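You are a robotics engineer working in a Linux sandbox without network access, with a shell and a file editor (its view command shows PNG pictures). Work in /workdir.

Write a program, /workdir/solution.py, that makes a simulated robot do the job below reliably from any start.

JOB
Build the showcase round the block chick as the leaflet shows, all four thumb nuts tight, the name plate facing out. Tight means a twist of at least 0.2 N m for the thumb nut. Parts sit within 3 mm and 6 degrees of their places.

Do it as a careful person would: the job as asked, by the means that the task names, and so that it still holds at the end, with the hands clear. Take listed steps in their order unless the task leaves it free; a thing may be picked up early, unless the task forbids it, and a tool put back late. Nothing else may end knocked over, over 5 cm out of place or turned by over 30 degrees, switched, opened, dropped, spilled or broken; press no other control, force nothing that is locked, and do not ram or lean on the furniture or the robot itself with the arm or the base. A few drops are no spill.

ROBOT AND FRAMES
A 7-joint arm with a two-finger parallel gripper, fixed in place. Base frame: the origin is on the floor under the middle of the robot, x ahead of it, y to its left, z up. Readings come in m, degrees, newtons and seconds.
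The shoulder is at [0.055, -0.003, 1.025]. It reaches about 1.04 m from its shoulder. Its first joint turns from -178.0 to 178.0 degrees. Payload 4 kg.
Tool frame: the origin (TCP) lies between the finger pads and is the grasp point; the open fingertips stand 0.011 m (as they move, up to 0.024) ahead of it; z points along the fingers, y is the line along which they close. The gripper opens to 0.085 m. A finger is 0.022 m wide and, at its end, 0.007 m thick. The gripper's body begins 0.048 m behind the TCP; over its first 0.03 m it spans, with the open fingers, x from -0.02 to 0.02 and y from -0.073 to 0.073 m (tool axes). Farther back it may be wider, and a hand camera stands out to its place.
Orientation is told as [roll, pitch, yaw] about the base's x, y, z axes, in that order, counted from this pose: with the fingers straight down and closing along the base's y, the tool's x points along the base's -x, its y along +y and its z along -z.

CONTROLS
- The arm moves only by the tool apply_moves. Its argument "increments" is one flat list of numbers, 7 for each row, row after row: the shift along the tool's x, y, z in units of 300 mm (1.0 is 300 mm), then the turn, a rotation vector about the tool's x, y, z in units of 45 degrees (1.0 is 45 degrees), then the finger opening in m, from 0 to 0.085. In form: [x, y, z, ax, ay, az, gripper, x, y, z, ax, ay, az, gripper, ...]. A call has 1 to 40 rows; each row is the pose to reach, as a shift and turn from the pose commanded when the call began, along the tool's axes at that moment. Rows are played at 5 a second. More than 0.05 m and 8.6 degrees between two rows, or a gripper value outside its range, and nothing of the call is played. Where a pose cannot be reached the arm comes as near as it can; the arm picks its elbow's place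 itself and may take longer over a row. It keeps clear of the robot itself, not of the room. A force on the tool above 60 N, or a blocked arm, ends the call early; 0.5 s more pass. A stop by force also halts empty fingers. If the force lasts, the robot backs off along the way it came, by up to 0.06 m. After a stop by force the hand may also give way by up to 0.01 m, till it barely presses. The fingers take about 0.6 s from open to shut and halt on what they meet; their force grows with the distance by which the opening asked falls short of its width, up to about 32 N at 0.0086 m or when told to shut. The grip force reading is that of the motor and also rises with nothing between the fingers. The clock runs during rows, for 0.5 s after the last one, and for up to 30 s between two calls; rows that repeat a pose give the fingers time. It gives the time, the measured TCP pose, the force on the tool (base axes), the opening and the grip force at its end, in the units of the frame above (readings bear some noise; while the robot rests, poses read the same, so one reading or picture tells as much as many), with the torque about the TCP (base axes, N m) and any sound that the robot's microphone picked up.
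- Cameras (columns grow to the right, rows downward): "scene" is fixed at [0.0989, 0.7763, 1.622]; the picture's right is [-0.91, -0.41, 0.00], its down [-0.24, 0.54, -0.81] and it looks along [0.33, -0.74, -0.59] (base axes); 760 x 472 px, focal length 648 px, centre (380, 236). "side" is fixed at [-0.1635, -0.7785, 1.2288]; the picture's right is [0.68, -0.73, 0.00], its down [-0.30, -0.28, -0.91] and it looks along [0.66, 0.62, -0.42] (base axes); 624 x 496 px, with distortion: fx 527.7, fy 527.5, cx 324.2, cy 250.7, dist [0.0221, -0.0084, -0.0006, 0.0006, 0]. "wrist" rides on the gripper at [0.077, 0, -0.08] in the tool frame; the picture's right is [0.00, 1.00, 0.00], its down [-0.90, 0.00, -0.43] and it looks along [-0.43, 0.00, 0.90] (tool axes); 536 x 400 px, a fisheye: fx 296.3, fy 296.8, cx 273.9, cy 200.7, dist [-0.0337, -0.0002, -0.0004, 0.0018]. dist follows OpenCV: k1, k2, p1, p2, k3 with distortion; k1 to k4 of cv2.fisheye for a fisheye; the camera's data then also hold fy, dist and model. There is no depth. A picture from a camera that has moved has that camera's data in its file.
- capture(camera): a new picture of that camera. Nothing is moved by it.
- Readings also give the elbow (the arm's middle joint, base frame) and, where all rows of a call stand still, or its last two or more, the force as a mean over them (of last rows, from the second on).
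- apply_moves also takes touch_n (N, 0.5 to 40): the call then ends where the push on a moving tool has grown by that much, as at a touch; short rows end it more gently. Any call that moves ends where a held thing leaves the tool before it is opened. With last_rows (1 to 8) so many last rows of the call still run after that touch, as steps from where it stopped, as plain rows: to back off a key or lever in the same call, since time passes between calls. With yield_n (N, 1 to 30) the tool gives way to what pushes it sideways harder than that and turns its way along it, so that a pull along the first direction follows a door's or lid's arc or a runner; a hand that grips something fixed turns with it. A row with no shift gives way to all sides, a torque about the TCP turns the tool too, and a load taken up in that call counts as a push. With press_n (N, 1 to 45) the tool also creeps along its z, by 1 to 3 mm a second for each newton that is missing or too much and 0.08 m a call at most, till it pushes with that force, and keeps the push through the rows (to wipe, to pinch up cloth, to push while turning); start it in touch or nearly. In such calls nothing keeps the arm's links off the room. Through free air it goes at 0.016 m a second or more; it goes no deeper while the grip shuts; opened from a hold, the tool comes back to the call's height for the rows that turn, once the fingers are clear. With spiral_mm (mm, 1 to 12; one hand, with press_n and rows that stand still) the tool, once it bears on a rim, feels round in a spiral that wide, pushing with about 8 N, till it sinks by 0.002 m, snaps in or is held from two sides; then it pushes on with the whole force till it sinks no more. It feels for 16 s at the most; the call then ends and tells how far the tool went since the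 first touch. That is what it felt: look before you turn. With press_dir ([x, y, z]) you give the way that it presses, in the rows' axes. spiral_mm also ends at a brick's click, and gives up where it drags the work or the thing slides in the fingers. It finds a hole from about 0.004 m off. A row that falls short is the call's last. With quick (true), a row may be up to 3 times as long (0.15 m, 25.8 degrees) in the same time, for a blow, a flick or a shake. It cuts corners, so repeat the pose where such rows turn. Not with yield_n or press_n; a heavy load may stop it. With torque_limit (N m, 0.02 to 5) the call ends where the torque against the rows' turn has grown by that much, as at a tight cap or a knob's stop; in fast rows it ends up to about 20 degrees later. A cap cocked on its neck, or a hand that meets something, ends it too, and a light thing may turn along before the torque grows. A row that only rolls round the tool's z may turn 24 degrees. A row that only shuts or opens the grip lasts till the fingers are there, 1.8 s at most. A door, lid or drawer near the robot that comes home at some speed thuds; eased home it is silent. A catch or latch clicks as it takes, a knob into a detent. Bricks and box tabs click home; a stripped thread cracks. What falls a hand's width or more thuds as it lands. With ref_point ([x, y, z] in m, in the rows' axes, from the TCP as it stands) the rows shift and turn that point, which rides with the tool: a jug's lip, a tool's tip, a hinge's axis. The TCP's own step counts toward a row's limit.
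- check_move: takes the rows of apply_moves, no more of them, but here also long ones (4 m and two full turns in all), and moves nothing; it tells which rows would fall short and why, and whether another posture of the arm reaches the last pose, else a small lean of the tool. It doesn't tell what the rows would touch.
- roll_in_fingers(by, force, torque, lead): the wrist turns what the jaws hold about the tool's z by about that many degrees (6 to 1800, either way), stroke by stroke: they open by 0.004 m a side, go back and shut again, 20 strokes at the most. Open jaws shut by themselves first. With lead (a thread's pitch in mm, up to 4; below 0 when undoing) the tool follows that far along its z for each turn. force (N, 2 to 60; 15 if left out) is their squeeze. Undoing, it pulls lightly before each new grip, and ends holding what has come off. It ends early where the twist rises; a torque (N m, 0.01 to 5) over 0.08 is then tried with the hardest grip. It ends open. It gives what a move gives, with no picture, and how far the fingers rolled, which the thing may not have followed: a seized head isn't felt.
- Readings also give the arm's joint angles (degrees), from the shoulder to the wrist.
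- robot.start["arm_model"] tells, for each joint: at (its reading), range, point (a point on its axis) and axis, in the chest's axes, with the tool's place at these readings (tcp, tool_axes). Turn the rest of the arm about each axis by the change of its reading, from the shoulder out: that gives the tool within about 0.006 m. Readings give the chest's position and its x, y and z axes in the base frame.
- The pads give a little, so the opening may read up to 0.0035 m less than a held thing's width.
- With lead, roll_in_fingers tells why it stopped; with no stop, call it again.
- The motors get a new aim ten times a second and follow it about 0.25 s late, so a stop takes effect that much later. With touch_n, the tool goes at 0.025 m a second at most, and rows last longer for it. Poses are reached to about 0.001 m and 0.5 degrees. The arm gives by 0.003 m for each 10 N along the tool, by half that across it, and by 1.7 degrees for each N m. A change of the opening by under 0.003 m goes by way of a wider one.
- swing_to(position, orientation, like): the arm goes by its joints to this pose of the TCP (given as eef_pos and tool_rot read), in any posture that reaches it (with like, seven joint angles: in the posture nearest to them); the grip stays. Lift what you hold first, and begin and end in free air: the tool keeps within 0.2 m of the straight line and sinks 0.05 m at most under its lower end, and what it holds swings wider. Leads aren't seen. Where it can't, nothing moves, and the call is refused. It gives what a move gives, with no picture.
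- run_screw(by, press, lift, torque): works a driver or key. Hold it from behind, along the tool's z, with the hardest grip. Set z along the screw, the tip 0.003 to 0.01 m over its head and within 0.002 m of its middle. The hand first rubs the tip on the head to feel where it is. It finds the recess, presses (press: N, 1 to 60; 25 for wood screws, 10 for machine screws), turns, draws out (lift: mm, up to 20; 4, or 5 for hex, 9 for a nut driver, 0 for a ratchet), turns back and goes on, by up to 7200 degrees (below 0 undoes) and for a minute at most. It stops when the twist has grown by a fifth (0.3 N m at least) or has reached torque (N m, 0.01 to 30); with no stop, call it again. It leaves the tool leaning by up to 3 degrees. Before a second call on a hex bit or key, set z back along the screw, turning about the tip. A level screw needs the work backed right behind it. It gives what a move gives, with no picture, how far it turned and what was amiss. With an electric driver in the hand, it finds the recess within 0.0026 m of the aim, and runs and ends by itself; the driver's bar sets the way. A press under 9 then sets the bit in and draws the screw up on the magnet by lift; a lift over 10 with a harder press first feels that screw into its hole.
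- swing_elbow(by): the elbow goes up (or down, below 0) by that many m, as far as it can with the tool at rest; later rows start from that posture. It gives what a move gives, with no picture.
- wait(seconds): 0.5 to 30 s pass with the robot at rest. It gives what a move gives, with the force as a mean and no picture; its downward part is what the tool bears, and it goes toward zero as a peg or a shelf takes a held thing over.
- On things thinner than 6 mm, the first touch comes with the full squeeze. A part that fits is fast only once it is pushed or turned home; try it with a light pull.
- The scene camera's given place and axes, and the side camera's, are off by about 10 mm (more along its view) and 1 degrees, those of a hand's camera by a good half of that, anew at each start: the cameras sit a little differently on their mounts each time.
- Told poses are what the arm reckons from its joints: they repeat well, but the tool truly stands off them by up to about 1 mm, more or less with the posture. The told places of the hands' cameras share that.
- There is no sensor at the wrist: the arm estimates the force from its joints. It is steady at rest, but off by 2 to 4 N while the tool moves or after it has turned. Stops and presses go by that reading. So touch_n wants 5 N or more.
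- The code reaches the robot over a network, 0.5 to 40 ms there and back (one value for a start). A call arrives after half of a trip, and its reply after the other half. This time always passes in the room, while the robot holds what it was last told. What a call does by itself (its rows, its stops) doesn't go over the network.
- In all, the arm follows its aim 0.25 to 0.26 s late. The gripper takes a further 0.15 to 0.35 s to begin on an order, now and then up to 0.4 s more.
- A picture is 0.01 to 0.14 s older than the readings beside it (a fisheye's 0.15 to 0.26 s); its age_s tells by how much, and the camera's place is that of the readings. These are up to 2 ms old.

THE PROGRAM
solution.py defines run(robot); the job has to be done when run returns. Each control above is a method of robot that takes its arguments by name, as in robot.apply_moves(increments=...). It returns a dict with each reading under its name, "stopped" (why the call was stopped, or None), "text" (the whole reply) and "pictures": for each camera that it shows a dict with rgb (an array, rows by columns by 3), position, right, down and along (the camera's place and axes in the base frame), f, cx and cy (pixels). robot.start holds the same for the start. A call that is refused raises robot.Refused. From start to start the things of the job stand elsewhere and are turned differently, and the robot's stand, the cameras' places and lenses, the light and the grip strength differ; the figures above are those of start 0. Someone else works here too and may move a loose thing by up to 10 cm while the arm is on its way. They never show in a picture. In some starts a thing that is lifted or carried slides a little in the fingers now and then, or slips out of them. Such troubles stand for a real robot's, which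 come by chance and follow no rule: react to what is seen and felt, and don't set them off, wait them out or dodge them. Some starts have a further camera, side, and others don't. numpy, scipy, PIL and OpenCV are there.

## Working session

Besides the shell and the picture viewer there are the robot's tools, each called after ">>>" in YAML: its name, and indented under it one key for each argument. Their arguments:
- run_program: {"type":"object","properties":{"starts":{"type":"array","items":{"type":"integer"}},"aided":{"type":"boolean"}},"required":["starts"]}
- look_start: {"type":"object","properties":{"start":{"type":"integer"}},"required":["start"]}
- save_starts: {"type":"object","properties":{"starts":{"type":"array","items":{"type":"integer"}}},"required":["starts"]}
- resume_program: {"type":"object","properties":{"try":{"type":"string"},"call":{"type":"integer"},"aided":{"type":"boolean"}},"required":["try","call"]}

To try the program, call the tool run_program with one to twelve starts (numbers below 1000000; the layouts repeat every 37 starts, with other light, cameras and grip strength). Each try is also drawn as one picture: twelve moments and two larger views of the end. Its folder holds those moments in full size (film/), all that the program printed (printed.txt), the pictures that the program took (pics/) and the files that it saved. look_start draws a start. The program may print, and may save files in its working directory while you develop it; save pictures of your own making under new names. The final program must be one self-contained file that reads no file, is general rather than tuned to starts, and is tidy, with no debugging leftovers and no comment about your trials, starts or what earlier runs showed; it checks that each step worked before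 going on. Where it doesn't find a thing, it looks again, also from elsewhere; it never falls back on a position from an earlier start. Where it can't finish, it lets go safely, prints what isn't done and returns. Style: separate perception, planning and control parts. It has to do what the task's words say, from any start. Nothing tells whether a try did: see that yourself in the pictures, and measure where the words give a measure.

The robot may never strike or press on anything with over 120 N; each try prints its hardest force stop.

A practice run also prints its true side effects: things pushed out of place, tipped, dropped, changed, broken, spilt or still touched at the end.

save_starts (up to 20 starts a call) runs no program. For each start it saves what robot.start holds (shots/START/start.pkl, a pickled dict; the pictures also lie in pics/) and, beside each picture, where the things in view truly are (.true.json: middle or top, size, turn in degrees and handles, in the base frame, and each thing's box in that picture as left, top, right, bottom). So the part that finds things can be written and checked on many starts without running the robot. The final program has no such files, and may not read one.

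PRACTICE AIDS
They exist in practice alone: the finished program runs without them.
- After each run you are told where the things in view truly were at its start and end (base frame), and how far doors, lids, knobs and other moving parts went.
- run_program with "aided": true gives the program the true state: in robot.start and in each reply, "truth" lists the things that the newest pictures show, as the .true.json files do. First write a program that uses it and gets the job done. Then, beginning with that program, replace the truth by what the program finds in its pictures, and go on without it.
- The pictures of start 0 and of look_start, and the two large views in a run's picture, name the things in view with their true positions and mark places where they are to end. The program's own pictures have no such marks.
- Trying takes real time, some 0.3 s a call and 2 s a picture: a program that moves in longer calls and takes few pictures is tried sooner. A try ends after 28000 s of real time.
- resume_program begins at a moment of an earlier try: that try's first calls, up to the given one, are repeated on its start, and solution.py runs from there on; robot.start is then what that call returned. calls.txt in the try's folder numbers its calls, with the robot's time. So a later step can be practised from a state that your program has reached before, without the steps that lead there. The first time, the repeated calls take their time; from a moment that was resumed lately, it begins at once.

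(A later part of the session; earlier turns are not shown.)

```bash
cd /workdir && wc -l src/*.py && cat src/60_job.py
```

```text
    94 src/10_geometry.py
   307 src/20_models.py
   437 src/30_perception.py
   329 src/35_scene.py
   443 src/40_planning.py
   161 src/50_control.py
   494 src/60_job.py
  2265 total


# ======================================================================== the job

# Where the camera looks in the tray's frame (m), the hand's heading against the tray, and its lean.
SURVEY = [(-0.24, 0, 0, 15), (0.08, -0.03, 0, -15), (0.3, 0, -10, 10), (0.3, -0.04, -90, 15), (0.1, -0.04, -90, 15),
          (-0.1, -0.04, -90, 10), (-0.3, -0.04, -90, 15), (-0.28, 0, -160, 5), (-0.04, 0, -180, -15), (0.2, 0, -180, 20)]
# Where a part that stands on the rim of its seat is tried next (mm).
PROBES = [(0, 0), (0, 0), (1.1, 0), (0, 1.1), (-1.1, 0), (0, -1.1), (1.3, 1.3), (-1.3, -1.3), (-1.3, 1.3), (1.3, -1.3),
          (2.5, 0), (0, 2.5), (-2.5, 0), (0, -2.5)]
RACK_PROBES = [0, 0.8, -0.8, 1.6, -1.6, 2.4, -2.4]
TRIES = 8
THREAD_PITCH = 1.0 * MM
FULL_TURN = 2300  # enough to bring a nut down on the lid
STROKE = 276
JAMMED, FIRM_TWIST, TIGHT = 0.9, 0.4, 0.22  # N m
NUT_TRAVEL = 5.5 * MM


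class Unfinished(Exception):
    """The job can't go on."""


class OffTheRod(Exception):
    """The fingers don't find the nut that was left on a rod."""


class Builder:
    def __init__(self, robot):
        self.robot, self.arm = robot, Arm(robot)
        self.scene = Scene(rough_tray(robot.start["pictures"]["scene"]))
        self.planned, self.done = [], []
        self.lost, self.just_found, self.setbacks = [], None, 0

    def room(self, but=None):
        return Room(self.scene, self.scene.without(but))

    def spots(self, part):
        return spot_targets(Room(self.scene, self.scene.without(part) + self.planned), part)

    def look(self):
        return self.arm.look(self.scene.camera)

    # ---------------------------------------------------------------- finding things

    def view_from(self, target, heading, lean, height):
        arm, room = self.arm, self.room()
        with suppress(OutOfReach):
            arm.travel(room, room.over(viewpoint(target, heading, lean, height), arm.load), None if arm.part else WIDEST)
        return self.look()

    def views_round(self, target, height):
        heading, turn = yaw_of(self.arm.tool), -np.sign(self.arm.roll + 0.1)
        return (self.view_from(target, heading + turn * angle, lean, height) for angle, lean in ((0, 20), (45, -5), (90, 10)))

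    def tour(self, shift=0.0):
        tray = self.scene.tray.pose
        stations = [(carry(tray, (u + shift, v + shift, 0)), yaw_of(tray) + heading, lean, 0.31) for u, v, heading, lean in SURVEY]
        ends = [abs(roll_of(viewpoint(*stations[k])) - self.arm.roll) for k in (0, -1)]
        return [self.view_from(*station) for station in stations[::1 if ends[0] < ends[1] else -1]]

    def survey(self):
        scene = self.scene
        for shift in (0, 0.03, -0.03):
            views = self.tour(shift)
            if not scene.calibrated:
                scene.calibrate(views)
            if scene.calibrated:
                first_sight = not scene.parts
                scene.take_stock(views)
                if first_sight:
                    scene.recalibrate(views)
                if not scene.missing():
                    return scene.add_holders()
        raise Unfinished("not found: " + ", ".join(shape.name for shape in scene.missing()))

    def search(self, part):
        """Finds a part anew: round the place where it was last seen, then all over the tray."""
        scene, last_seen = self.scene, part.position
        views = list(self.views_round(np.array([*part.position[:2], scene.tray.position[2]]), 0.33 if part.riders else 0.27))
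        for shift in (0, 0.03, None):
            found = scene.find_again(part, views)
            far_off = np.linalg.norm((part.position - last_seen)[:2]) > 0.06
            if found and (part.fallen or (far_off and part.shape in NUTS + PLATES)):
                found = scene.find_again(part, views + list(self.views_round(part.middle, 0.22))) or part.fallen
            if found:
                break
            if shift is None:
                raise Unfinished(f"the {part.shape.name} can't be found")
            views = views[:3] + self.tour(shift)
        self.just_found = part

    def seen_in(self, seat, shape):
        """The pose at which pictures show a part in its seat: from where the hand is, else from other sides."""
        scene, base_seen = self.scene, False
        for last in (False, True):
            for view in chain([self.look()], self.views_round(carry(scene.base.pose, seat.local[:3, 3]), 0.24)):
                base_seen |= scene.confirm(scene.base, view)
                place = scene.sight(shape, seat.local, view)
                if place is not None:
                    return place
            if base_seen or last:
                raise Setback("it isn't in its place")
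            self.search(scene.base)

    # ---------------------------------------------------------------- taking and leaving a part

    def approach(self, part, grasp, opening):
        """Takes the hand to just short of a grasp, and gives a picture from there that shows the part as it is known."""
        if grasp is None:
            raise Setback("there is no room to grasp it")
        self.arm.travel(self.room(), stand_off(footing(self.scene, part) @ grasp), opening)
        view = self.look()
        as_known = self.scene.confirm(part, view) and not (part.shape is NUT and hole_shows(part, view))
        if not as_known and part is not self.just_found:
            raise Setback("it doesn't lie as it did")
        return view

    def grasp(self, part, grasp, opening, settled=None):
        """Brings the fingers round the part, where a last picture shows it, and shuts them on it.

        settled: the grasp once the part has come round to the pads, if they meet it askew.
        """
        arm, scene, width = self.arm, self.scene, GRIPS[part.shape].width
        self.approach(part, grasp, opening)
        self.just_found, goal = None, footing(scene, part) @ grasp
        arm.move(backed(goal, STAND_OFF - 0.015))
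        if not any(arm.feel(goal, 0.005, 8) or distance(arm.tool, goal) < 1.5 * MM for _ in range(2)):
            arm.move(backed(arm.command, STAND_OFF))
            raise Setback("something is in the fingers' way")
        arm.set_grip(0.0)
        if not max(width - 4 * MM, width / 2) < arm.opening < (opening if part.fallen else width + 3 * MM):
            arm.release(opening)
            raise Setback("the fingers didn't shut on it")
        miss = inverse(arm.tool) @ goal
        miss = pose(miss[:3, 3] * (1, 0, 1)) @ about("y", turn_between(arm.tool, goal)[1])
        part.home = part.home if part.fallen else part.pose
        arm.hold(part, miss @ inverse(grasp if settled is None else settled))

    def placing(self, part, targets):
        return best_placing(self.room(part), GRIPS[part.shape], inverse(self.arm.in_hand), targets, self.arm.roll)

    def hover(self, targets):
        """Carries the held part over the best of the targets, and gives the pose at which it is to be left."""
        arm, part = self.arm, self.arm.part
        _, number, turn = self.placing(part, targets)
        place = part.home if turn is None else targets[number][0] @ turn
        for _ in range(3):
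            arm.travel(self.room(part), raised(place, 0.045) @ inverse(arm.in_hand))
            before = part.pose
            if not arm.look_at_load(self.look()) or mismatch(part.shape, before, part.pose) < 6 * MM:
                break
        return place

    def set_down(self, targets=None):
        """Leaves the held part on a free spot; a pane, the lid and the name plate where they came from."""
        arm, part = self.arm, self.arm.part
        place = self.hover([] if part.shape in (PANE, LID, PLATE) else targets or self.spots(part))
        rack = HOLDERS[part.shape].height if part.shape in (PANE, PLATE) else np.inf
        for probe in RACK_PROBES:
            if self.sink(place @ pose((0, probe * MM, 0)), -1.5 * MM, 3 * MM, 6, 4 * MM) < 0.6 * rack:
                arm.release(GRIPS[part.shape].released)
                part.pose, part.fallen = place, tilt_of(place) > 45
                return
            arm.move(raised(arm.command, 0.012))
        raise Setback("it doesn't go into the rack")

    def regrip(self, pane, target):
        """Stands the held pane on the mat, where slack fingers keep it upright, and takes it anew by the middle of its top."""
        arm, slack = self.arm, GRIPS[PANE].width + 5 * MM
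        place = self.hover(self.spots(pane))
        spare = carry(place @ inverse(arm.in_hand), hand_corners(0, 0))[..., 2].min() - place[2, 3] - 3 * MM
        self.sink(place, -np.clip(spare, 1.5 * MM, 0.045), 3 * MM, 12, -np.inf)
        for _ in range(3):
            pane.pose = place
            grasp = best_grasp(self.room(pane), pane, target, arm.roll)[1]
            if grasp is None:
                raise Setback("there is no room to grasp it")
            if (place @ grasp)[:3, 1] @ arm.tool[:3, 1] < 0:
                grasp = about("z", 180) @ grasp
            arm.let_be()
            arm.set_grip(slack)
            arrived = arm.play(way_to_top(place, arm.command, place @ grasp) + [place @ grasp])
            arm.set_grip(0.0)
            if not arrived or arm.opening < GRIPS[PANE].width / 2:
                arm.release(GRIPS[PANE].released)
                raise Setback("it got out from between the fingers")
            arm.hold(pane, inverse(arm.tool) @ place)
            before, place = place, see_between_fingers(pane, self.look(), self.scene.without(pane))
            arm.hold(pane, inverse(arm.tool) @ place)
            if distance(before, place) < 5 * MM:
                break

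    def pick_up(self, part):
        """Pinches a fallen part where the fingers can get at it, and lifts it gently.

        Gives the places that it can be taken to: upright ones, or for a post that can't be stood up at once, others.
        """
        arm, spots = self.arm, self.spots(part)
        ways = [(spots, steepest) for steepest in (60, STEEPEST)]
        if part.shape is POST:
            ways.insert(2 if part.pinches else 1, (lying_targets(self.room(part), part), 120))
        for targets, steepest in ways:
            plan = best_pinch(self.scene, part, targets, steepest)
            if plan:
                break
        else:
            raise Setback("it lies where the fingers can't get at it")
        part.pose, before, after, opening = plan
        part.pinches.append(part.pose @ before)
        if part.shape is POST:
            _, number, turn = best_placing(self.room(part), GRIPS[POST], after, targets, arm.roll)
            part.home = targets[number][0] @ turn
        inward = (part.middle - (part.pose @ before)[:3, 3]) * (1, 1, 0)
        self.grasp(part, before, opening, after)
        askew = np.linalg.norm(turn_between(before, after))
        arm.move(shifted(arm.command, 0.07 * UP + inward / np.linalg.norm(inward) * askew * 0.5 * MM), 0.007)
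        return targets

    def relocate(self, part, targets=None):
        if part.fallen:
            targets = self.pick_up(part)
        else:
            self.grasp(part, *best_grasp(self.room(part), part, targets or self.spots(part), self.arm.roll)[1:])
        self.set_down(targets)
        if part.shape is CHICK:  # which way it faces shows best when it stands free
            self.search(part)

    def tip_over(self, part):
        """Brings a nut or the name plate a quarter turn nearer to upright, or else to where there is room for that."""
        arm, (turn, place) = self.arm, turning_places(self.room(part), part)
        if turn is None:
            self.relocate(part, [(place, 0)])
        else:
            tools = turn @ quarter_turn(part.shape)
            self.grasp(part, tools[0], GRIPS[part.shape].wide)
            *rows, last = arm.command @ inverse(tools[0]) @ tools[1:]
            if not arm.play(arm.line(arm.command, rows[0], 0.01) + rows + rows[-1:]):
                raise Setback("the hand was stopped")
            arm.feel(raised(last, -MM), 2 * MM, 6)
            arm.release(GRIPS[part.shape].released)
        self.search(part)

    def fetch(self, part, seat):
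        """Takes the part for its seat. A fallen one is first stood up, a small one that lies awkwardly moved to a free spot."""
        scene = self.scene
        target = [(scene.base.pose @ seat.local, seat.depth + 5 * MM)]
        for _ in range(12):
            if part.shape in TIPPING:
                self.tip_over(part)
                continue
            if part.fallen and part.shape is PANE:
                self.pick_up(part)
            if part.held:
                return self.regrip(part, target)
            if not part.fallen:
                cost, grasp, opening = best_grasp(self.room(part), part, target, self.arm.roll, plain=part.shape is NUT)
                if part.shape is PLATE and not read_plate(part, self.approach(part, grasp, opening)):
                    continue
                steady = tilt_of(part.pose) < 4 and not scene.on_rim(part)
                if part.shape not in (NUT, BEARING, CHICK) or (steady and cost < 6):
                    return self.grasp(part, grasp, opening)
            self.relocate(part)
        raise Setback("there is no room to grasp it")

    # ---------------------------------------------------------------- putting a part in

    def aim(self, part, seat, turn):
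        """Looks at the held part and at its seat from close by, and gives the seat's pose."""
        arm, scene, room = self.arm, self.scene, self.room(part)
        tool = raised(scene.base.pose @ seat.local @ turn, seat.depth + 0.04) @ inverse(arm.in_hand)
        if part.shape is not PLATE:
            back = 0.03 + 2 * MM * tilt_of(tool @ DOWN) * (part.shape is LID)  # the lid hides more as the hand leans
            tool = room.over(shifted(tool, carry(about("z", yaw_of(tool)), (back, 0, 0))), arm.load)
        arm.travel(room, tool)
        view = self.look()
        if not arm.look_at_load(view) and self.setbacks < 2:
            raise Setback("it can't be made out in the fingers")
        slid = distance(arm.in_hand, arm.taken_as) > (2.5 if part.shape is NUT else 12) * MM
        if slid or np.linalg.norm(turn_between(arm.in_hand, arm.taken_as)) > 8:
            raise Setback("it has slid in the fingers")
        place = scene.locate(seat, view)
        if place is None:
            self.lost.append(scene.base)
            raise Setback("its seat isn't where it was")
        return place @ turn

    def sink(self, place, level, step, force, enough):
        """Lowers the held part towards a pose, to a level over it; gives the height that it reached.

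        After a touch it pushes again, till it is down far enough or that gains nothing.
        """
        arm, part, up = self.arm, self.arm.part, place[:3, 2] if tilt_of(place) < 45 else UP

        def height():
            return (part.position - place[:3, 3]) @ up

        for push in range(6):
            before = height()
            levels = np.linspace(before, level, 2 + int(abs(before - level) / step))[1:]
            rows = [reaching(shifted(place, each * up) @ inverse(arm.in_hand), foot_of(arm.load)) for each in levels]
            if arm.play(rows, touch_n=force) or height() < enough or (push and before - height() < MM):
                break
        return height()

    def lower(self, part, place, depth):
        """Lowers the held part into its seat; False if it stands on something or is turned in the fingers by that."""
        arm, home = self.arm, 30 * MM if part.shape in (POST, PANE) else min(8 * MM, 0.55 * depth)

        def turned():
            return part.shape in (POST, PANE, LID) and arm.load_has_turned(self.look(), self.scene.without(part))

        if part.shape in (POST, PANE):
            if self.sink(place, depth - 7 * MM, 2 * MM, 6, depth - 5 * MM) > depth - 4 * MM or turned():
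                return False
            self.sink(place, -2 * MM, 4 * MM, 10, 3 * MM)
        elif self.sink(place, -2 * MM, 2 * MM, 6 if part.shape in (NUT, LID) else 8, min(2 * MM, home)) > home and part.shape is PLATE:
            arm.seek()
        return part.position[2] - place[2, 3] < home and not turned()

    def insert(self, part, seat):
        """Puts the held part into its seat, trying round about where it doesn't go in at once."""
        arm = self.arm
        turn = self.placing(part, [(self.scene.base.pose @ seat.local, seat.depth + 5 * MM)])[2]
        if turn is None:
            raise Setback("it can't be put in as it is held")
        for probe in PROBES:
            place = self.aim(part, seat, turn) @ pose((*np.multiply(probe, MM), 0))
            margin = 26 * MM if part.shape is PANE else 8 * MM
            entry = reaching(place @ pose((seat.depth + margin) * UP) @ inverse(arm.in_hand), foot_of(arm.load))
            arm.travel(self.room(part), entry)
            if self.lower(part, place, seat.depth):
                return
            if part.shape is NUT:
                self.turn_nut(part, -20, 0)  # frees a thread that has caught
            arm.move(reaching(raised(arm.command, entry[2, 3] - arm.command[2, 3]), foot_of(arm.load)), 0.01)
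        raise Setback("it doesn't go in")

    # ---------------------------------------------------------------- the nuts

    def turn_nut(self, nut, angle, press):
        """Turns the held nut clockwise about its own axis, pressed down a little."""
        start = self.arm.command
        self.arm.play([raised(swung(start, -each, nut.position), -press - THREAD_PITCH * each / 360)
                       for each in np.linspace(0, angle, int(abs(angle) / 8) + 2)], torque_limit=JAMMED)

    def run_down(self, place, turned):
        """Spins the nut down its rod with a light grip, in long strokes, and tightens it; False if it doesn't get tight."""
        arm, grip = self.arm, GRIPS[NUT]
        light, slack = grip.width - 5 * MM, grip.width + 8 * MM
        tool = raised(place, -THREAD_PITCH * turned / 360) @ grip.grasp(0, 3.5 * MM, 0, 0)
        tool = swung(tool, STROKE / 2 - roll_of(tool), place[:3, 3])
        arm.travel(self.room(), reaching(raised(tool, 0.015), np.zeros(3)), grip.released)
        if not any(arm.feel(tool, 0.005, 8) or distance(arm.tool, tool) < 2 * MM for _ in range(2)):
            raise OffTheRod
        arm.set_grip(light)
        while turned < 2 * FULL_TURN:
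            if abs(arm.opening - grip.width) > 3 * MM:
                raise OffTheRod
            stroke = min(STROKE, FULL_TURN + 20 - turned) if turned < FULL_TURN else STROKE
            free = arm.spin(stroke, torque_limit=JAMMED)
            turned += stroke
            if turned >= FULL_TURN or not free:
                arm.spin(min(-1, arm.roll - 90), regrip=slack)
                if self.tighten(slack):
                    return True
            arm.grip = light
            arm.spin(min(-1, arm.roll - STROKE / 2), THREAD_PITCH * stroke / 360 * (turned < FULL_TURN), regrip=slack)
        return False

    def tighten(self, slack):
        """Twists the nut till several strokes have met enough torque. They are short, as the reading drifts in long ones."""
        stops = 0
        self.arm.twist(36, slack, FIRM_TWIST)
        for stroke in range(12):
            stops += self.arm.twist(12, slack, TIGHT)
            if stops == 4 or (stroke == 5 and not stops):
                break
        return stops == 4

    def screw(self, place, turned):
        try:
            return self.run_down(place, turned)
        finally:
            self.arm.release(GRIPS[NUT].released)

    # ---------------------------------------------------------------- the steps

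    def persist(self, part, action):
        """Tries an action on a part till it works. After a setback it sets down what it can, and looks for what is lost."""
        for self.setbacks in range(TRIES):
            try:
                if self.arm.part and self.arm.part.shape is not PANE:
                    self.set_down()
                while self.lost:
                    if not self.lost[-1].held:
                        self.search(self.lost[-1])
                    self.lost.pop()
                return action()
            except (Setback, self.robot.Refused) as setback:
                print(f"{part.shape.name}: {setback}; trying again")
                if part in self.scene.parts and part not in self.lost:
                    self.lost.insert(0, part)
        raise Unfinished(f"the {part.shape.name} went wrong {TRIES} times")

    def make_room(self):
        """Slides the base to where all of the job is in reach, after moving small parts that would be in the way."""
        scene = self.scene
        place, in_the_way = best_base_place(scene)
        case = finished_case(place)
        for nut in scene.all(NUT):
            room = Room(scene, [scene.tray, *scene.holders, *scene.all(PLATE), *case])
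            later = 0 if nut in in_the_way else best_grasp(room, nut, spot_targets(room, nut), 0)[0]
            if later > 5 and best_grasp(self.room(nut), nut, self.spots(nut), 0)[0] < later - 2:
                in_the_way.append(nut)
        self.planned = case[:1]
        for part in in_the_way:
            self.persist(part, lambda: self.relocate(part))
        self.planned, origin = [], scene.base.pose
        if distance(place, origin) > 5 * MM:
            self.persist(scene.base, lambda: self.slide_base(origin, place))

    def slide_base(self, origin, place):
        """Slides the base by its pin, unless it is no longer where the move was planned from."""
        base, arm, grip = self.scene.base, self.arm, GRIPS[BASE]
        if distance(base.pose, origin) > 5 * MM:
            return
        room, grasps = self.room(base), [grip.grasp(heading, *grip.styles[0][2:]) for heading in grip.headings]
        costs = [room.cost(base.pose @ grasp, 0.03, grip.width, NOTHING) + abs(roll_of(base.pose @ grasp) - arm.roll) / 300
                 for grasp in grasps]
        self.grasp(base, grasps[np.argmin(costs)], 0.03)
        arm.feel(shifted(arm.command, (place[:3, 3] - base.position) * (1, 1, 0)), 0.004, 20)
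        arm.release(0.04)
        self.search(base)

    def mount(self, part, seat):
        """Takes a part to its seat, leaves it there, and sees that it is in."""
        arm, scene, turned = self.arm, self.scene, 0
        self.fetch(part, seat)
        try:
            self.insert(part, seat)
            if part.shape is NUT:
                turned = np.clip(arm.roll + STROKE / 2, 120, STROKE)
                self.turn_nut(part, turned, MM)
        except Slip:
            if np.linalg.norm((scene.base.pose @ seat.local)[:2, 3] - part.position[:2]) > 0.04:
                raise
        arm.release(GRIPS[part.shape].released)
        place = self.seen_in(seat, part.shape)
        scene.parts.remove(part)
        scene.base.riders.append((part.shape, raised(seat.local, -NUT_TRAVEL if part.shape is NUT else 0)))
        return place, turned

    def fill(self, seat, part):
        """Mounts the part, and screws it down if it is a nut; False if that doesn't get tight."""
        for _ in range(3):
            place, turned = self.persist(part, lambda: self.mount(part, seat))
            with suppress(OffTheRod):
                return part.shape is not NUT or self.persist(part, lambda: self.screw(place, turned))
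            print("nut: it isn't on its rod; trying again")
            self.scene.base.riders.pop()
            self.scene.parts.append(part)
            self.lost.append(part)
        raise Unfinished("a nut doesn't stay on its rod")

    def build(self):
        self.survey()
        self.make_room()
        for shape, seats in LEAFLET:
            for seat in sorted(seats, key=lambda seat: -np.linalg.norm(carry(self.scene.base.pose, seat.local[:3, 3]) - SHOULDER)):
                part = min(self.scene.all(shape), key=lambda part: np.linalg.norm(part.position - SHOULDER))
                if self.fill(seat, part):
                    self.done.append(seat)

    def withdraw(self):
        """Sets a part that is still held down, and takes the hand clear of the work."""
        arm = self.arm
        if arm.part:
            self.set_down()
        arm.move(reaching(raised(self.room().over(arm.command), 0.06), np.zeros(3)))


def run(robot):
    builder = Builder(robot)
    try:
        builder.build()
    except (Unfinished, Setback, robot.Refused) as trouble:
        print(f"Stopped: {trouble}.")
    try:
        builder.withdraw()
    except (Setback, robot.Refused) as trouble:
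        print(f"The hand couldn't withdraw: {trouble}.")
    undone = [shape.name for shape, seats in LEAFLET for seat in seats if seat not in builder.done]
    print(f"Not in place or not tight: {', '.join(undone)}." if undone else "The showcase is built.")
```

```bash
cd /workdir && cat src/40_planning.py
```

```text
# ======================================================================== planning

SHOULDER = np.array([0.06, 0.0, 1.0248])
UPPER_ARM, FOREARM, WRIST_TO_TCP = 0.4208, 0.3145, 0.3095
NEAREST, FARTHEST = 0.255, 0.729  # the wrist's distance from the shoulder
DOWN = about("y", 180)
STAND_OFF = 0.06
HEADROOM = 0.015
LEAFLET_FOOT, LEAFLET_SLOPE = 0.185, 60  # the space behind the tray in which the leaflet may stand
LEANS = (0, 10, -10, 20, -20, 30, -30, 40, -40)
ALL_ROUND, SQUARE = range(0, 360, 15), range(0, 360, 90)
STEEPEST = 76  # the most that the hand tilts
NOTHING = np.zeros((0, 3))
PAD = np.array([(x, 0, z) for x in np.arange(-10.5, 11) for z in np.arange(-35.5, 0)]) * MM  # each square mm, from the tip


def tool_pose(position, heading, lean=0):
    """The hand points down, with its camera opposite to the heading; it leans away from the camera's side."""
    return upright(position, heading) @ DOWN @ about("y", lean)


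def wrist_of(tool):
    return backed(tool, WRIST_TO_TCP)[:3, 3] - SHOULDER


def azimuth_of(tool):
    x, y, _ = wrist_of(tool)
    return np.degrees(np.arctan2(y, x))


def roll_of(tool):
    """About the angle that the last joint has at this pose."""
    return wrap(yaw_of(tool) - azimuth_of(tool) + 180)


def pointing(tool):
    """The way that the fingers point, in axes of the forearm with the elbow up: x runs along it, z is over it."""
    wrist = wrist_of(tool)
    span = np.linalg.norm(wrist)
    dip = np.arccos((span ** 2 + FOREARM ** 2 - UPPER_ARM ** 2) / (2 * span * FOREARM)) - np.arcsin(wrist[2] / span)
    return tool[:3, 2] @ (about("z", azimuth_of(tool)) @ about("y", np.degrees(dip)))[:3, :3]


def in_reach(tool):
    return NEAREST < np.linalg.norm(wrist_of(tool)) < FARTHEST and pointing(tool)[0] > np.cos(np.radians(114))


def reaching(tool, pivot):
    """The pose, tilted about a point of the tool frame as far as it takes to bring a far wrist into reach."""
    tilted = tool
    for _ in range(6):
        excess = np.linalg.norm(wrist_of(tilted)) - FARTHEST
        if excess < 0:
            break
        frame = upright(carry(tool, pivot), azimuth_of(tilted))
        tilted = frame @ about("y", -min(2.5, np.degrees((excess + 0.3 * MM) / WRIST_TO_TCP))) @ inverse(frame) @ tilted
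    return tilted


def stand_off(tool):
    return reaching(backed(tool, STAND_OFF), np.zeros(3))


def viewpoint(target, heading, lean, height):
    """A pose in reach from which the camera looks at the target, or as near to it as can be."""
    for pull in np.arange(0, 0.4, 0.01):
        tool = tool_pose(target, heading, lean)
        sight = tool[:3, :3] @ CAMERA_AXIS
        tool = shifted(tool, sight * height / sight[2] - tool[:3, :3] @ CAMERA_PLACE)
        outward = (target - SHOULDER) * (1, 1, 0) / np.linalg.norm((target - SHOULDER)[:2])
        tool = shifted(tool, pull * outward * (1 if wrist_of(tool) @ outward < 0.45 else -1))
        excess = roll_of(tool) - np.clip(roll_of(tool), -155, 155)
        if in_reach(tool) and wrist_of(tool) @ outward > NEAREST and abs(excess) < 5:
            break
        heading -= excess
    return tool


def steps(start, goal, length=0.045, angle=8.0):
    count = int(np.ceil(max(distance(start, goal) / length, np.linalg.norm(turn_between(start, goal)) / angle, 1e-6)))
    return [blend(start, goal, (k + 1) / count) for k in range(count)]


def swung(frame, angle, centre):
    """The pose turned about the vertical through a point."""
    return upright(centre, angle) @ shifted(frame, -centre)


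class Grip:
    """How a shape may be held: the width between the pads, and the choices, the best first, of the fingertips' height
    over its underside, the hand's heading, its lean about the closing line, and its offset sideways (mm, degrees)."""

    def __init__(self, shape, width, tips, headings, leans=LEANS, offsets=(0,)):
        self.shape, self.width, self.headings = shape, width * MM, headings
        self.released, self.wide = (min(WIDEST, self.width + play * MM) for play in (12, 14))
        self.styles = sorted(
            ((1 if shape in (PANE, PLATE) else 8) * rank + 0.04 * abs(lean) + 0.15 * abs(offset) + 0.15 * (18 - play),
             min(WIDEST, self.width + play * MM), height * MM, lean, offset * MM)
            for rank, height in enumerate(tips) for lean in leans for offset in offsets for play in (18, 9))

    def grasp(self, heading, tips, lean, offset):
        """The tool's pose in the part's frame."""
        depth = np.clip((self.shape.height - tips) / 2, 8 * MM, 18 * MM)
        height = tips + FINGER_HALF_WIDTH * abs(np.sin(np.radians(lean))) + depth * np.cos(np.radians(lean))
        return backed(about("z", heading) @ tool_pose((offset, 0, height), 0, lean), tip_lead(self.width) - depth)


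GRIPS = {grip.shape: grip for grip in (
    Grip(BASE, 8, [25], SQUARE, (0,)),
    Grip(BEARING, 41, [2.5, 8.2], ALL_ROUND, offsets=(0, 5, -5)),
    Grip(TURNTABLE, 45.5, [8.2], ALL_ROUND, LEANS[:7]),
    Grip(CHICK, 24.5, [35.5], (90, 270)),
    Grip(POST, 22, [66], SQUARE),
    Grip(PANE, 4, [67, 52], (0, 180), LEANS[:5]),
    Grip(LID, 33, [15], SQUARE, (0, 10, 20)),
    Grip(NUT, 26.4, [3, 8.2], ALL_ROUND, offsets=(0, 4, -4, 7, -7)),
    Grip(NUT_UPSIDE_DOWN, 26.4, [2.5, 7.7], ALL_ROUND, offsets=(0, 4, -4, 7, -7)),
    Grip(NUT_ON_EDGE, 26.4, [8.2], (0, 180), offsets=(0, 4, -4)),
    Grip(PLATE, 72, [11, 17], (90,), range(0, -31, -5), (0, -4, -7)),
    Grip(PLATE_UPSIDE_DOWN, 72, [11], (0, 180)),
    Grip(PLATE_LYING, 72, [1.2], (0, 180), offsets=(0, 6, -6, 12, -12)))}

# What is to be tipped over: the height of its middle before and after that, and of the fingertips (mm).
TIPPING = {NUT_UPSIDE_DOWN: (5, 13.2, 2), NUT_ON_EDGE: (13.2, 9, 2),
           PLATE_UPSIDE_DOWN: (14, 2, 1.2), PLATE_LYING: (2, 14, 1.2)}


class Seat:
    """A part's place on the base (mm, degrees), and how far over it the part begins to enter.

    guides: the things that lead it in. leeway: how far from their places on the base they may be seen.
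    """

    def __init__(self, place, depth, guides=(), yaw=0, leeway=3.5):
        self.local, self.depth, self.leeway = upright(np.array(place) * MM, yaw), depth * MM, leeway * MM
        self.guides = [(shape, pose(np.array(at) * MM)) for shape, at in guides]


ROD_TIPS = [(ROD_TIP, (x, y, ROD_TOP)) for x, y in ROD_PLACES]
POSTS = [(POST, (x, y, 18)) for x, y in ROD_PLACES]
LEAFLET = [
    (BEARING, [Seat((0, 0, 21.5), 19.5)]),
    (TURNTABLE, [Seat((0, 0, 32), 9.5)]),
    (CHICK, [Seat((0, 0, 50), 8.5, [(TURNTABLE, (0, 0, 32))])]),
    (POST, [Seat(POSTS[k][1], 116, [ROD_TIPS[k]]) for k in range(4)]),
    (PANE, [Seat((*np.add(ROD_PLACES[k], ROD_PLACES[k - 1]) / 2, 22), 96, [POSTS[k], POSTS[k - 1]], 90 * (k + 1)) for k in range(4)]),
    (LID, [Seat((0, 0, 118), 16, ROD_TIPS, leeway=2)]),
    (NUT, [Seat((*ROD_PLACES[k], 132), 1.7, [ROD_TIPS[k]]) for k in range(4)]),
    (PLATE, [Seat((0, SLOT_Y, 18), 8, [(SLOT, (0, 0, 0))])])]


class Room:
    """Where the hand can be among the given things."""

    def __init__(self, scene, things):
        self.scene = scene
        self.points = np.vstack([carry(thing.pose, thing.shape.skin) for thing in things if not thing.held])
        self.ceiling = max(self.points[:, 2].max(), scene.tray.position[2] + ROD_TOP * MM) + HEADROOM
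        self.costs, self.patches = {}, {}

    def over(self, tool, load=NOTHING):
        """The pose, raised till the hand and its load (points in the tool frame) pass over everything."""
        lowest = carry(tool, np.vstack([hand_corners(0, 0).reshape(-1, 3), load]))[:, 2].min()
        return reaching(raised(tool, max(0, self.ceiling - lowest)), foot_of(load))

    def near(self, position):
        cell = tuple(np.round(position[:2] / 0.04))
        if cell not in self.patches:
            self.patches[cell] = self.points[np.linalg.norm(self.points[:, :2] - np.multiply(cell, 0.04), axis=1) < 0.21]
        return self.patches[cell]

    def crowding(self, tool, opening, width):
        """0 with ample room round the hand; infinite where it would touch something."""
        corners = carry(tool, hand_corners(opening, width))
        heights = (corners[..., 2] - self.scene.ground(corners)).min(1)
        if heights.min() < MM:
            return np.inf
        points = self.near(backed(tool, 0.1)[:3, 3])
        points = carry(inverse(tool), points[points[:, 2] > corners[..., 2].min() - MM])
        points[:, 1] = abs(points[:, 1])
        points = points[(abs(points[:, 0] - 0.025) < 0.095) & (points[:, 1] < 0.09) & (points[:, 2] < 0.031)]
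        gaps = []
        for bounds in hand_boxes(opening, width):
            gaps.append(np.sqrt(np.sum((points - np.clip(points, bounds[::2], bounds[1::2])) ** 2, 1).min(initial=1)))
            if gaps[-1] < (MM if len(gaps) <= 2 else 2 * MM):
                return np.inf
        fingers, body = min(gaps[:2]), min(*gaps[2:], *heights[2:])
        _, behind, height = carry(inverse(self.scene.tray.pose), corners[3:].reshape(-1, 3)).T
        intrusion = np.max(behind - LEAFLET_FOOT - height / np.tan(np.radians(LEAFLET_SLOPE)))
        return 4 * (ramp(fingers, 7 * MM, MM) ** 2 + ramp(body, 16 * MM, 2 * MM) ** 2 + (max(0, intrusion + 0.01) / 0.03) ** 2)

    def cost(self, tool, opening, width, load, rise=0.025):
        """The cost of taking or leaving a load at this pose, which it has to move straight to from a height of rise."""
        key = (np.round(tool, 5) + 0.0).tobytes(), opening
        if key not in self.costs:
            cost = self.crowding(tool, opening, width) if in_reach(tool) else np.inf
            if cost < np.inf:
                entry = reaching(raised(tool, rise), foot_of(load))
                cost += 1.5 * np.linalg.norm(turn_between(tool, entry)) + ramp(abs(roll_of(tool)), 145, 180)
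                cost += 2 * ramp(pointing(tool)[2], -0.2, 0.1)  # the wrist may flip where it is straight
                cost += 0 if all(map(in_reach, (entry, stand_off(tool), self.over(tool, load)))) else np.inf
            self.costs[key] = cost
        return self.costs[key]

    def route(self, start, roll, goal, load):
        """Rows up from the start, across over everything, and down to the goal; roll is the last joint's angle."""
        if np.linalg.norm(goal[:2, 3] - start[:2, 3]) < 5 * MM and np.linalg.norm(turn_between(start, goal)) < 5:
            return steps(start, goal, 0.02)
        first, last = self.over(start, load), self.over(goal, load)
        turn = roll_of(goal) - roll + wrap(azimuth_of(goal) - azimuth_of(start))
        turn += wrap(yaw_of(goal) - yaw_of(start) - turn)
        unturned = swung(last, -turn, last[:3, 3])
        angle = np.hypot(turn, np.linalg.norm(turn_between(first, unturned)))
        count = int(max(distance(first, last) / 0.044, angle / 8)) + 1
        across = [blend(first, unturned, (k + 1) / count) for k in range(count)]
        across = [self.over(swung(tool, turn * (k + 1) / count, tool[:3, 3]), load) for k, tool in enumerate(across)]
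        up = steps(start, first) + [first] if distance(start, first) > MM else []
        return up + across + ([last] + steps(last, goal) if distance(last, goal) > MM else [])

    def free_spots(self, part, yaw=0, length=0, count=3, apart=0.07):
        """Places on the mat where the part has room all round; a long one is to stretch that far along the yaw."""
        u, v = np.meshgrid(*(np.arange(-half + 45, half - 44, 15) * MM for half in TRAY_HALF))
        spots = carry(self.scene.tray.pose, np.stack([u.ravel(), v.ravel(), 0 * u.ravel()], 1))
        line = np.linspace(-0.5, 0.5, 9)[:, None] * length * about("z", yaw)[:2, 0]
        room = cKDTree(self.points[:, :2]).query(spots[:, None, :2] + line)[0].min(1)
        room -= part.shape.solids[0, 3] if length else part.shape.radius
        worth = np.minimum(room, 0.05) - 0.05 * np.linalg.norm(spots - part.position, axis=1)
        chosen = []
        for k in np.argsort(-worth):
            if len(chosen) < count and room[k] > 0.01 and all(np.linalg.norm(spots[k] - spot) > apart for spot in chosen):
                chosen += [spots[k]] * bool(in_reach(tool_pose(spots[k] + 0.03 * UP, 0)))
        return chosen


def load_of(shape, grasp):
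    """The corners of a held shape, in the tool frame."""
    return carry(inverse(grasp), shape.corners)


def foot_of(load):
    """The middle of the load's farthest end, in the tool frame."""
    return load[load[:, 2] > load[:, 2].mean()].mean(0) if len(load) else np.zeros(3)


def footing(scene, part):
    """The pose by which a part is grasped: a flat one is taken as lying on the ground, square to the tray if round."""
    if part.shape in (NUT, NUT_UPSIDE_DOWN, BEARING, PLATE_LYING):
        heading = yaw_of(part.pose if part.shape.repeat else scene.tray.pose)
        return upright([*part.middle[:2], scene.floor(part.middle)], heading)
    return part.pose


@lru_cache
def turns_of(shape):
    """The turns about its upright axis that leave a part the same."""
    return np.array([about("z", angle) for angle in range(0, 360, 360 if shape is PLATE else shape.repeat or 15)])


def tilt_price(tool):
    tilt = tilt_of(tool @ DOWN)
    return 0.02 * tilt + 4 * ramp(tilt, 40, STEEPEST) ** 2 if tilt <= STEEPEST else np.inf


def best_placing(room, grip, grasp, targets, roll):
    """Of the targets, rows (pose, rise), the cheapest to leave the part at: its cost, its number and the turn."""
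    load, best = load_of(grip.shape, grasp), (np.inf, None, None)
    for number, (place, rise) in enumerate(targets):
        for turn in turns_of(grip.shape):
            tool = place @ turn @ grasp
            cost = tilt_price(tool) + abs(roll_of(tool) - roll) / 300
            if cost < best[0]:
                cost += room.cost(tool, grip.released, grip.width, load, rise)
            if grip.shape is NUT and rise:
                cost += abs(roll_of(tool) - 140) / 100
            if grip.shape is PLATE and rise:
                cost += max(room.crowding(raised(tool, beside_lid), grip.width, grip.width) for beside_lid in (0.07, 0.08))
            if cost < best[0]:
                best = cost, number, turn
    return best


def best_grasp(room, part, targets, roll, plain=False):
    """The cheapest way to take the part to one of the targets: its cost, the grasp and the opening."""
    grip, place, best = GRIPS[part.shape], footing(room.scene, part), (np.inf, None, None)
    for price, opening, tips, lean, offset in grip.styles:
        if price >= best[0] or (plain and (lean or tips > grip.styles[0][2])):
            continue
        options, unturned = [], grip.grasp(0, tips, lean, offset)
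        for heading in grip.headings:
            grasp = about("z", heading) @ unturned
            cost = room.cost(place @ grasp, opening, grip.width, load_of(part.shape, grasp))
            if cost < best[0]:
                roll_there = roll_of(place @ grasp)
                cost += price + abs(roll_there - roll) / 300 + tilt_price(place @ grasp)
                options.append((cost, roll_there, grasp))
        for cost, roll_there, grasp in sorted(options, key=lambda option: option[0])[:3]:
            if cost < best[0]:
                cost += best_placing(room, grip, grasp, targets, roll_there)[0]
                best = min(best, (cost, grasp, opening), key=lambda option: option[0])
    return best


def pinch(grip, heading, figures, steepest):
    """A way to take a fallen part, from five figures between -1 and 1: where the fingers cross its outline,
    their lean, how far askew to its faces they come, how deep they go, and how wide they open.

    Gives the price, the tool's pose in the part's frame before and after the part has come round to the pads, and the opening.
    """
    shape, lead = grip.shape, tip_lead(grip.width)
    lean, askew = figures[1:3] * (steepest, 60 * shape.clear)
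    depth = np.interp(figures[3], (-1, 0, 1), (0.006, 0.014, 0.034))
    play = np.interp(figures[4], (-1, 0, 1), (0.005, 0.013, 0.03))
    half = shape.solids[0, 1]
    along = figures[0] * (half + min(0.05, shape.height / 2))
    crossing = tool_pose((np.clip(along, -half, half), 0, shape.height - max(0, abs(along) - half)), 0, lean)
    crossing = about("z", heading) @ crossing
    slant = np.radians(askew)
    before = crossing @ about("x", askew) @ pose((0, depth * np.tan(slant) / 2, depth - lead))
    after = backed(crossing, lead - depth * (1 + 1 / np.cos(slant)) / 2)
    area = min(np.sum(inside(shape.solids, carry(after, PAD + (0, side * (grip.width / 2 - 0.7 * MM), lead)))) for side in (-1, 1))
    price = 7 * ramp(area, 440, 100) ** 2 + 0.1 * abs(askew) if area > 100 else np.inf
    return price, before, after, min(WIDEST, grip.width / np.cos(slant) + depth * abs(np.tan(slant)) + play)


def best_pinch(scene, part, targets, steepest):
    """The cheapest way found to take a fallen part to one of the targets, with a lean of at most steepest; None if there is none.

    Gives the pose that the part is taken to have, the grasps before and after it has come round, and the opening.
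    """
    shape, grip = part.shape, GRIPS[part.shape]
    room, itself, everything = (Room(scene, things) for things in (scene.without(part), [part], scene.things))
    ends = [(0, part.pose)] + [(3, turned_over(shape, part.pose))] * (shape is not CHICK)
    places = [(*end, heading) for end in ends for heading in SQUARE]

    def costs(price, place, heading, figures):
        more, before, after, opening = pinch(grip, heading, figures, steepest)
        tool = place @ before
        yield price + more + tilt_price(tool) + 4 * ramp(abs(roll_of(tool)), 110, 170)
        yield sum(6 for tried in part.pinches if distance(tool, tried) < 0.025 and tool[:3, 2] @ tried[:3, 2] > 0.95)
        yield itself.crowding(tool, opening, opening if shape.clear else grip.width + 4 * MM)
        yield room.cost(tool, opening, grip.width, load_of(shape, before))
        yield from (0.3 * everything.crowding(raised(stand_off(tool), rise), opening, opening) for rise in (0, 0.03, 0.06))
        yield best_placing(room, grip, after, targets, roll_of(tool))[0]

    best = []
    for trial in range(24000):
        if best and trial > 20000:
            _, k, figures = best[RANDOM.integers(len(best))]
            figures = np.clip(figures + RANDOM.normal(size=5) * 0.2 * RANDOM.random(), -1, 1)
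        else:
            k, figures = RANDOM.integers(len(places)), RANDOM.uniform(-1, 1, 5)
        total, bound = 0, best[-1][0] if len(best) == 8 else np.inf
        if all((total := total + cost) < bound for cost in costs(*places[k], figures)):
            best = sorted([*best, (total, k, figures)], key=lambda option: option[0])[:8]
    if not best:
        return None
    _, k, figures = best[0]
    return places[k][1], *pinch(grip, places[k][2], figures, steepest)[1:]


def spot_targets(room, part):
    """Free places at which a part can stand."""
    yaws = yaw_of(room.scene.tray.pose) + np.arange(0, part.shape.repeat or 1, 45)
    length, apart = 2 * part.shape.radius * (part.shape is PANE), 0.07 * (part.shape in (POST, PANE))
    return [(upright(spot, yaw), 0) for yaw in yaws for spot in room.free_spots(part, yaw, length, apart=apart)]


def lying_targets(room, post):
    """Free places at which a post can lie along the tray."""
    yaw, lying = yaw_of(room.scene.tray.pose), pose(POST.solids[0, 1] * UP) @ about("y", 90) @ pose(-POST.height / 2 * UP)
    return [(upright(spot, yaw + turn) @ lying, 0) for spot in room.free_spots(post, yaw, POST.height) for turn in (0, 180)]


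@lru_cache
def quarter_turn(shape):
    """The tool poses, in a part's frame, that take it from the side of +x, lift it, tip it over, and set it down."""
    before, after, tips = np.multiply(TIPPING[shape], MM)
    lowest_corner = (2 * FINGER_HALF_WIDTH * np.cos(np.radians(55)) + tips - after, 0, tips)
    grasp = tool_pose(lowest_corner, 0, 55) @ pose((FINGER_HALF_WIDTH, 0, -tip_lead(GRIPS[shape].width)))
    stages = [(before, 0), *((0.03, angle) for angle in range(0, 91, 6)), (after, 90)]
    return np.array([pose(height * UP) @ about("y", -angle) @ raised(grasp, -before) for height, angle in stages])


def turning_cost(room, shape, place):
    """The cost of giving a part at this pose a quarter turn, which is easiest for the arm about sideways."""
    tools, grip = place @ quarter_turn(shape), GRIPS[shape]
    cost = (abs(roll_of(tools[8])) - 70) ** 2 / 400
    return cost + sum(room.cost(tools[k], grip.wide, grip.width, NOTHING) for k in (0, 8, -1)) if cost < 9 else np.inf


def turning_places(room, part):
    """The best turn of a part's frame for tipping it where it lies, or None if it had better be moved; and where to."""
    shape, scene = part.shape, room.scene
    places = [upright(spot, yaw) for spot in room.free_spots(part, count=24, apart=0.05) for yaw in range(0, 360, 20)]
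    there = [max(turning_cost(room, shape, place @ about("z", error)) for error in (-8, 8)) + 3 * distance(place, part.pose)
             for place in places]
    here = [turning_cost(room, shape, footing(scene, part) @ turn) for turn in turns_of(shape)]
    stay = min(here) < min(there) + 4 and not scene.on_rim(part) and (shape in NUTS or scene.lies_flat(part))
    return turns_of(shape)[np.argmin(here)] if stay else None, places[np.argmin(there)]


def way_to_top(place, start, goal):
    """Tool poses by which slack fingers get from one grasp of a standing pane to another: first up, then along its top."""
    lead = tip_lead(GRIPS[PANE].width)
    first, last = (inverse(place) @ backed(tool, -lead) for tool in (start, goal))
    corner = pose((np.clip(first[0, 3], -0.04, 0.04), 0, last[2, 3]), first[:3, :3])
    return [backed(place @ tips, lead) for tips in steps(first, corner, 0.012) + steps(corner, last, 0.012, 6)]


def finished_case(base):
    return [Part(BASE, base)] + [Part(shape, base @ seat.local) for shape, seats in LEAFLET[3:7] for seat in seats]


def gap_to_base(base, thing):
    """How far a thing stays from the outline of the base at this pose."""
    points, outline = carry(inverse(base) @ thing.pose, thing.shape.skin)[:, :2], BASE.solids[0]
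    return np.min(np.max(np.maximum(outline[0:4:2] - points, points - outline[1:4:2]), 1))


def best_base_place(scene):
    """Where to slide the base, by 4 cm at most, so that all rods are in reach and the hand can get at the name plate.

    Gives the pose and the small parts that lie in the way.
    """
    base, plate, options = scene.base, scene.all(PLATE)[0], []
    gaps = {thing: gap_to_base(base.pose, thing) for thing in scene.without(base)}
    gaps = {thing: min(gap - MM, 14 * MM) for thing, gap in gaps.items() if gap < 0.06}
    for length, angle in [(0, 0)] + [(length, angle) for length in (20, 29, 38) for angle in range(0, 360, 20)]:
        place = shifted(base.pose, carry(about("z", yaw_of(scene.tray.pose) + angle), [length * MM, 0, 0]))
        in_the_way = [thing for thing, gap in gaps.items() if gap_to_base(place, thing) < gap]
        if all(thing.shape in (NUT, BEARING, CHICK) for thing in in_the_way):
            span = max(np.linalg.norm(wrist_of(tool_pose(carry(place, np.array([x, y, 165]) * MM), 0))) for x, y in ROD_PLACES)
            cost = 1.5 * len(in_the_way) + (0.5 + length / 60) * (length > 0) + (max(0, span - 0.69) / 0.016) ** 2
            options.append((cost, place, in_the_way))
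    slot, best = dict(LEAFLET)[PLATE][0], (np.inf, base.pose, [])
    for cost, place, in_the_way in sorted(options, key=lambda option: option[0]):
        if cost + 3.3 < best[0]:
            room = Room(scene, [scene.tray, *scene.holders, *finished_case(place)])
            cost += min(50, best_grasp(room, plate, [(place @ slot.local, slot.depth)], 0)[0])
            best = min(best, (cost, place, in_the_way), key=lambda option: option[0])
    return best[1:]
```

```bash
cd /workdir && ls runs | tail -12; for s in 0 5 14 33 108 210 9; do echo "=== $s"; ls runs/031_start$s | head -3 | tr '\n' ' '; echo; grep -v "^ *$" runs/031_start$s/printed.txt | tail -14 | cut -c1-170; done
```

```text
031_start0
031_start108
031_start126
031_start14
031_start148
031_start17
031_start2
031_start210
031_start33
031_start5
031_start66
031_start9
=== 0
calls.txt film film.png 
name plate: forced; trying again
name plate: forced; trying again
name plate: there is no room to grasp it; trying again
name plate: there is no room to grasp it; trying again
name plate: there is no room to grasp it; trying again
name plate: there is no room to grasp it; trying again
name plate: there is no room to grasp it; trying again
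name plate: there is no room to grasp it; trying again
name plate: there is no room to grasp it; trying again
Stopped: the name plate went wrong 8 times.
Not in place or not tight: bearing, turntable, chick, post, post, post, post, pane, pane, pane, pane, lid, nut, nut, nut, nut, name plate.
=== 5
calls.txt film film.png 
name plate: forced; trying again
name plate: forced; trying again
name plate: there is no room to grasp it; trying again
name plate: there is no room to grasp it; trying again
name plate: there is no room to grasp it; trying again
name plate: there is no room to grasp it; trying again
name plate: there is no room to grasp it; trying again
name plate: there is no room to grasp it; trying again
name plate: there is no room to grasp it; trying again
Stopped: the name plate went wrong 8 times.
Not in place or not tight: bearing, turntable, chick, post, post, post, post, pane, pane, pane, pane, lid, nut, nut, nut, nut, name plate.
=== 14
calls.txt film film.png 
name plate: forced; trying again
name plate: forced; trying again
ABORT time
=== 33
calls.txt film film.png 
name plate: forced; trying again
name plate: there is no room to grasp it; trying again
name plate: there is no room to grasp it; trying again
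name plate: there is no room to grasp it; trying again
name plate: there is no room to grasp it; trying again
name plate: there is no room to grasp it; trying again
name plate: there is no room to grasp it; trying again
name plate: there is no room to grasp it; trying again
Stopped: the name plate went wrong 8 times.
Not in place or not tight: bearing, turntable, chick, post, post, post, post, pane, pane, pane, pane, lid, nut, nut, nut, nut, name plate.
=== 108
calls.txt film film.png 
name plate: forced; trying again
name plate: there is no room to grasp it; trying again
name plate: there is no room to grasp it; trying again
name plate: there is no room to grasp it; trying again
name plate: there is no room to grasp it; trying again
name plate: there is no room to grasp it; trying again
name plate: there is no room to grasp it; trying again
name plate: there is no room to grasp it; trying again
Stopped: the name plate went wrong 8 times.
Not in place or not tight: bearing, turntable, chick, post, post, post, post, pane, pane, pane, pane, lid, nut, nut, nut, nut, name plate.
=== 210
calls.txt film film.png 
name plate: forced; trying again
name plate: the fingers didn't shut on it; trying again
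name plate: there is no room to grasp it; trying again
name plate: there is no room to grasp it; trying again
name plate: there is no room to grasp it; trying again
name plate: there is no room to grasp it; trying again
name plate: there is no room to grasp it; trying again
name plate: there is no room to grasp it; trying again
Stopped: the name plate went wrong 8 times.
Not in place or not tight: bearing, turntable, chick, post, post, post, post, pane, pane, pane, pane, lid, nut, nut, nut, nut, name plate.
=== 9
calls.txt film film.png 
name plate: forced; trying again
name plate: there is no room to grasp it; trying again
name plate: there is no room to grasp it; trying again
Stopped: the name plate can't be found.
Not in place or not tight: bearing, turntable, chick, post, post, post, post, pane, pane, pane, pane, lid, nut, nut, nut, nut, name plate.
```

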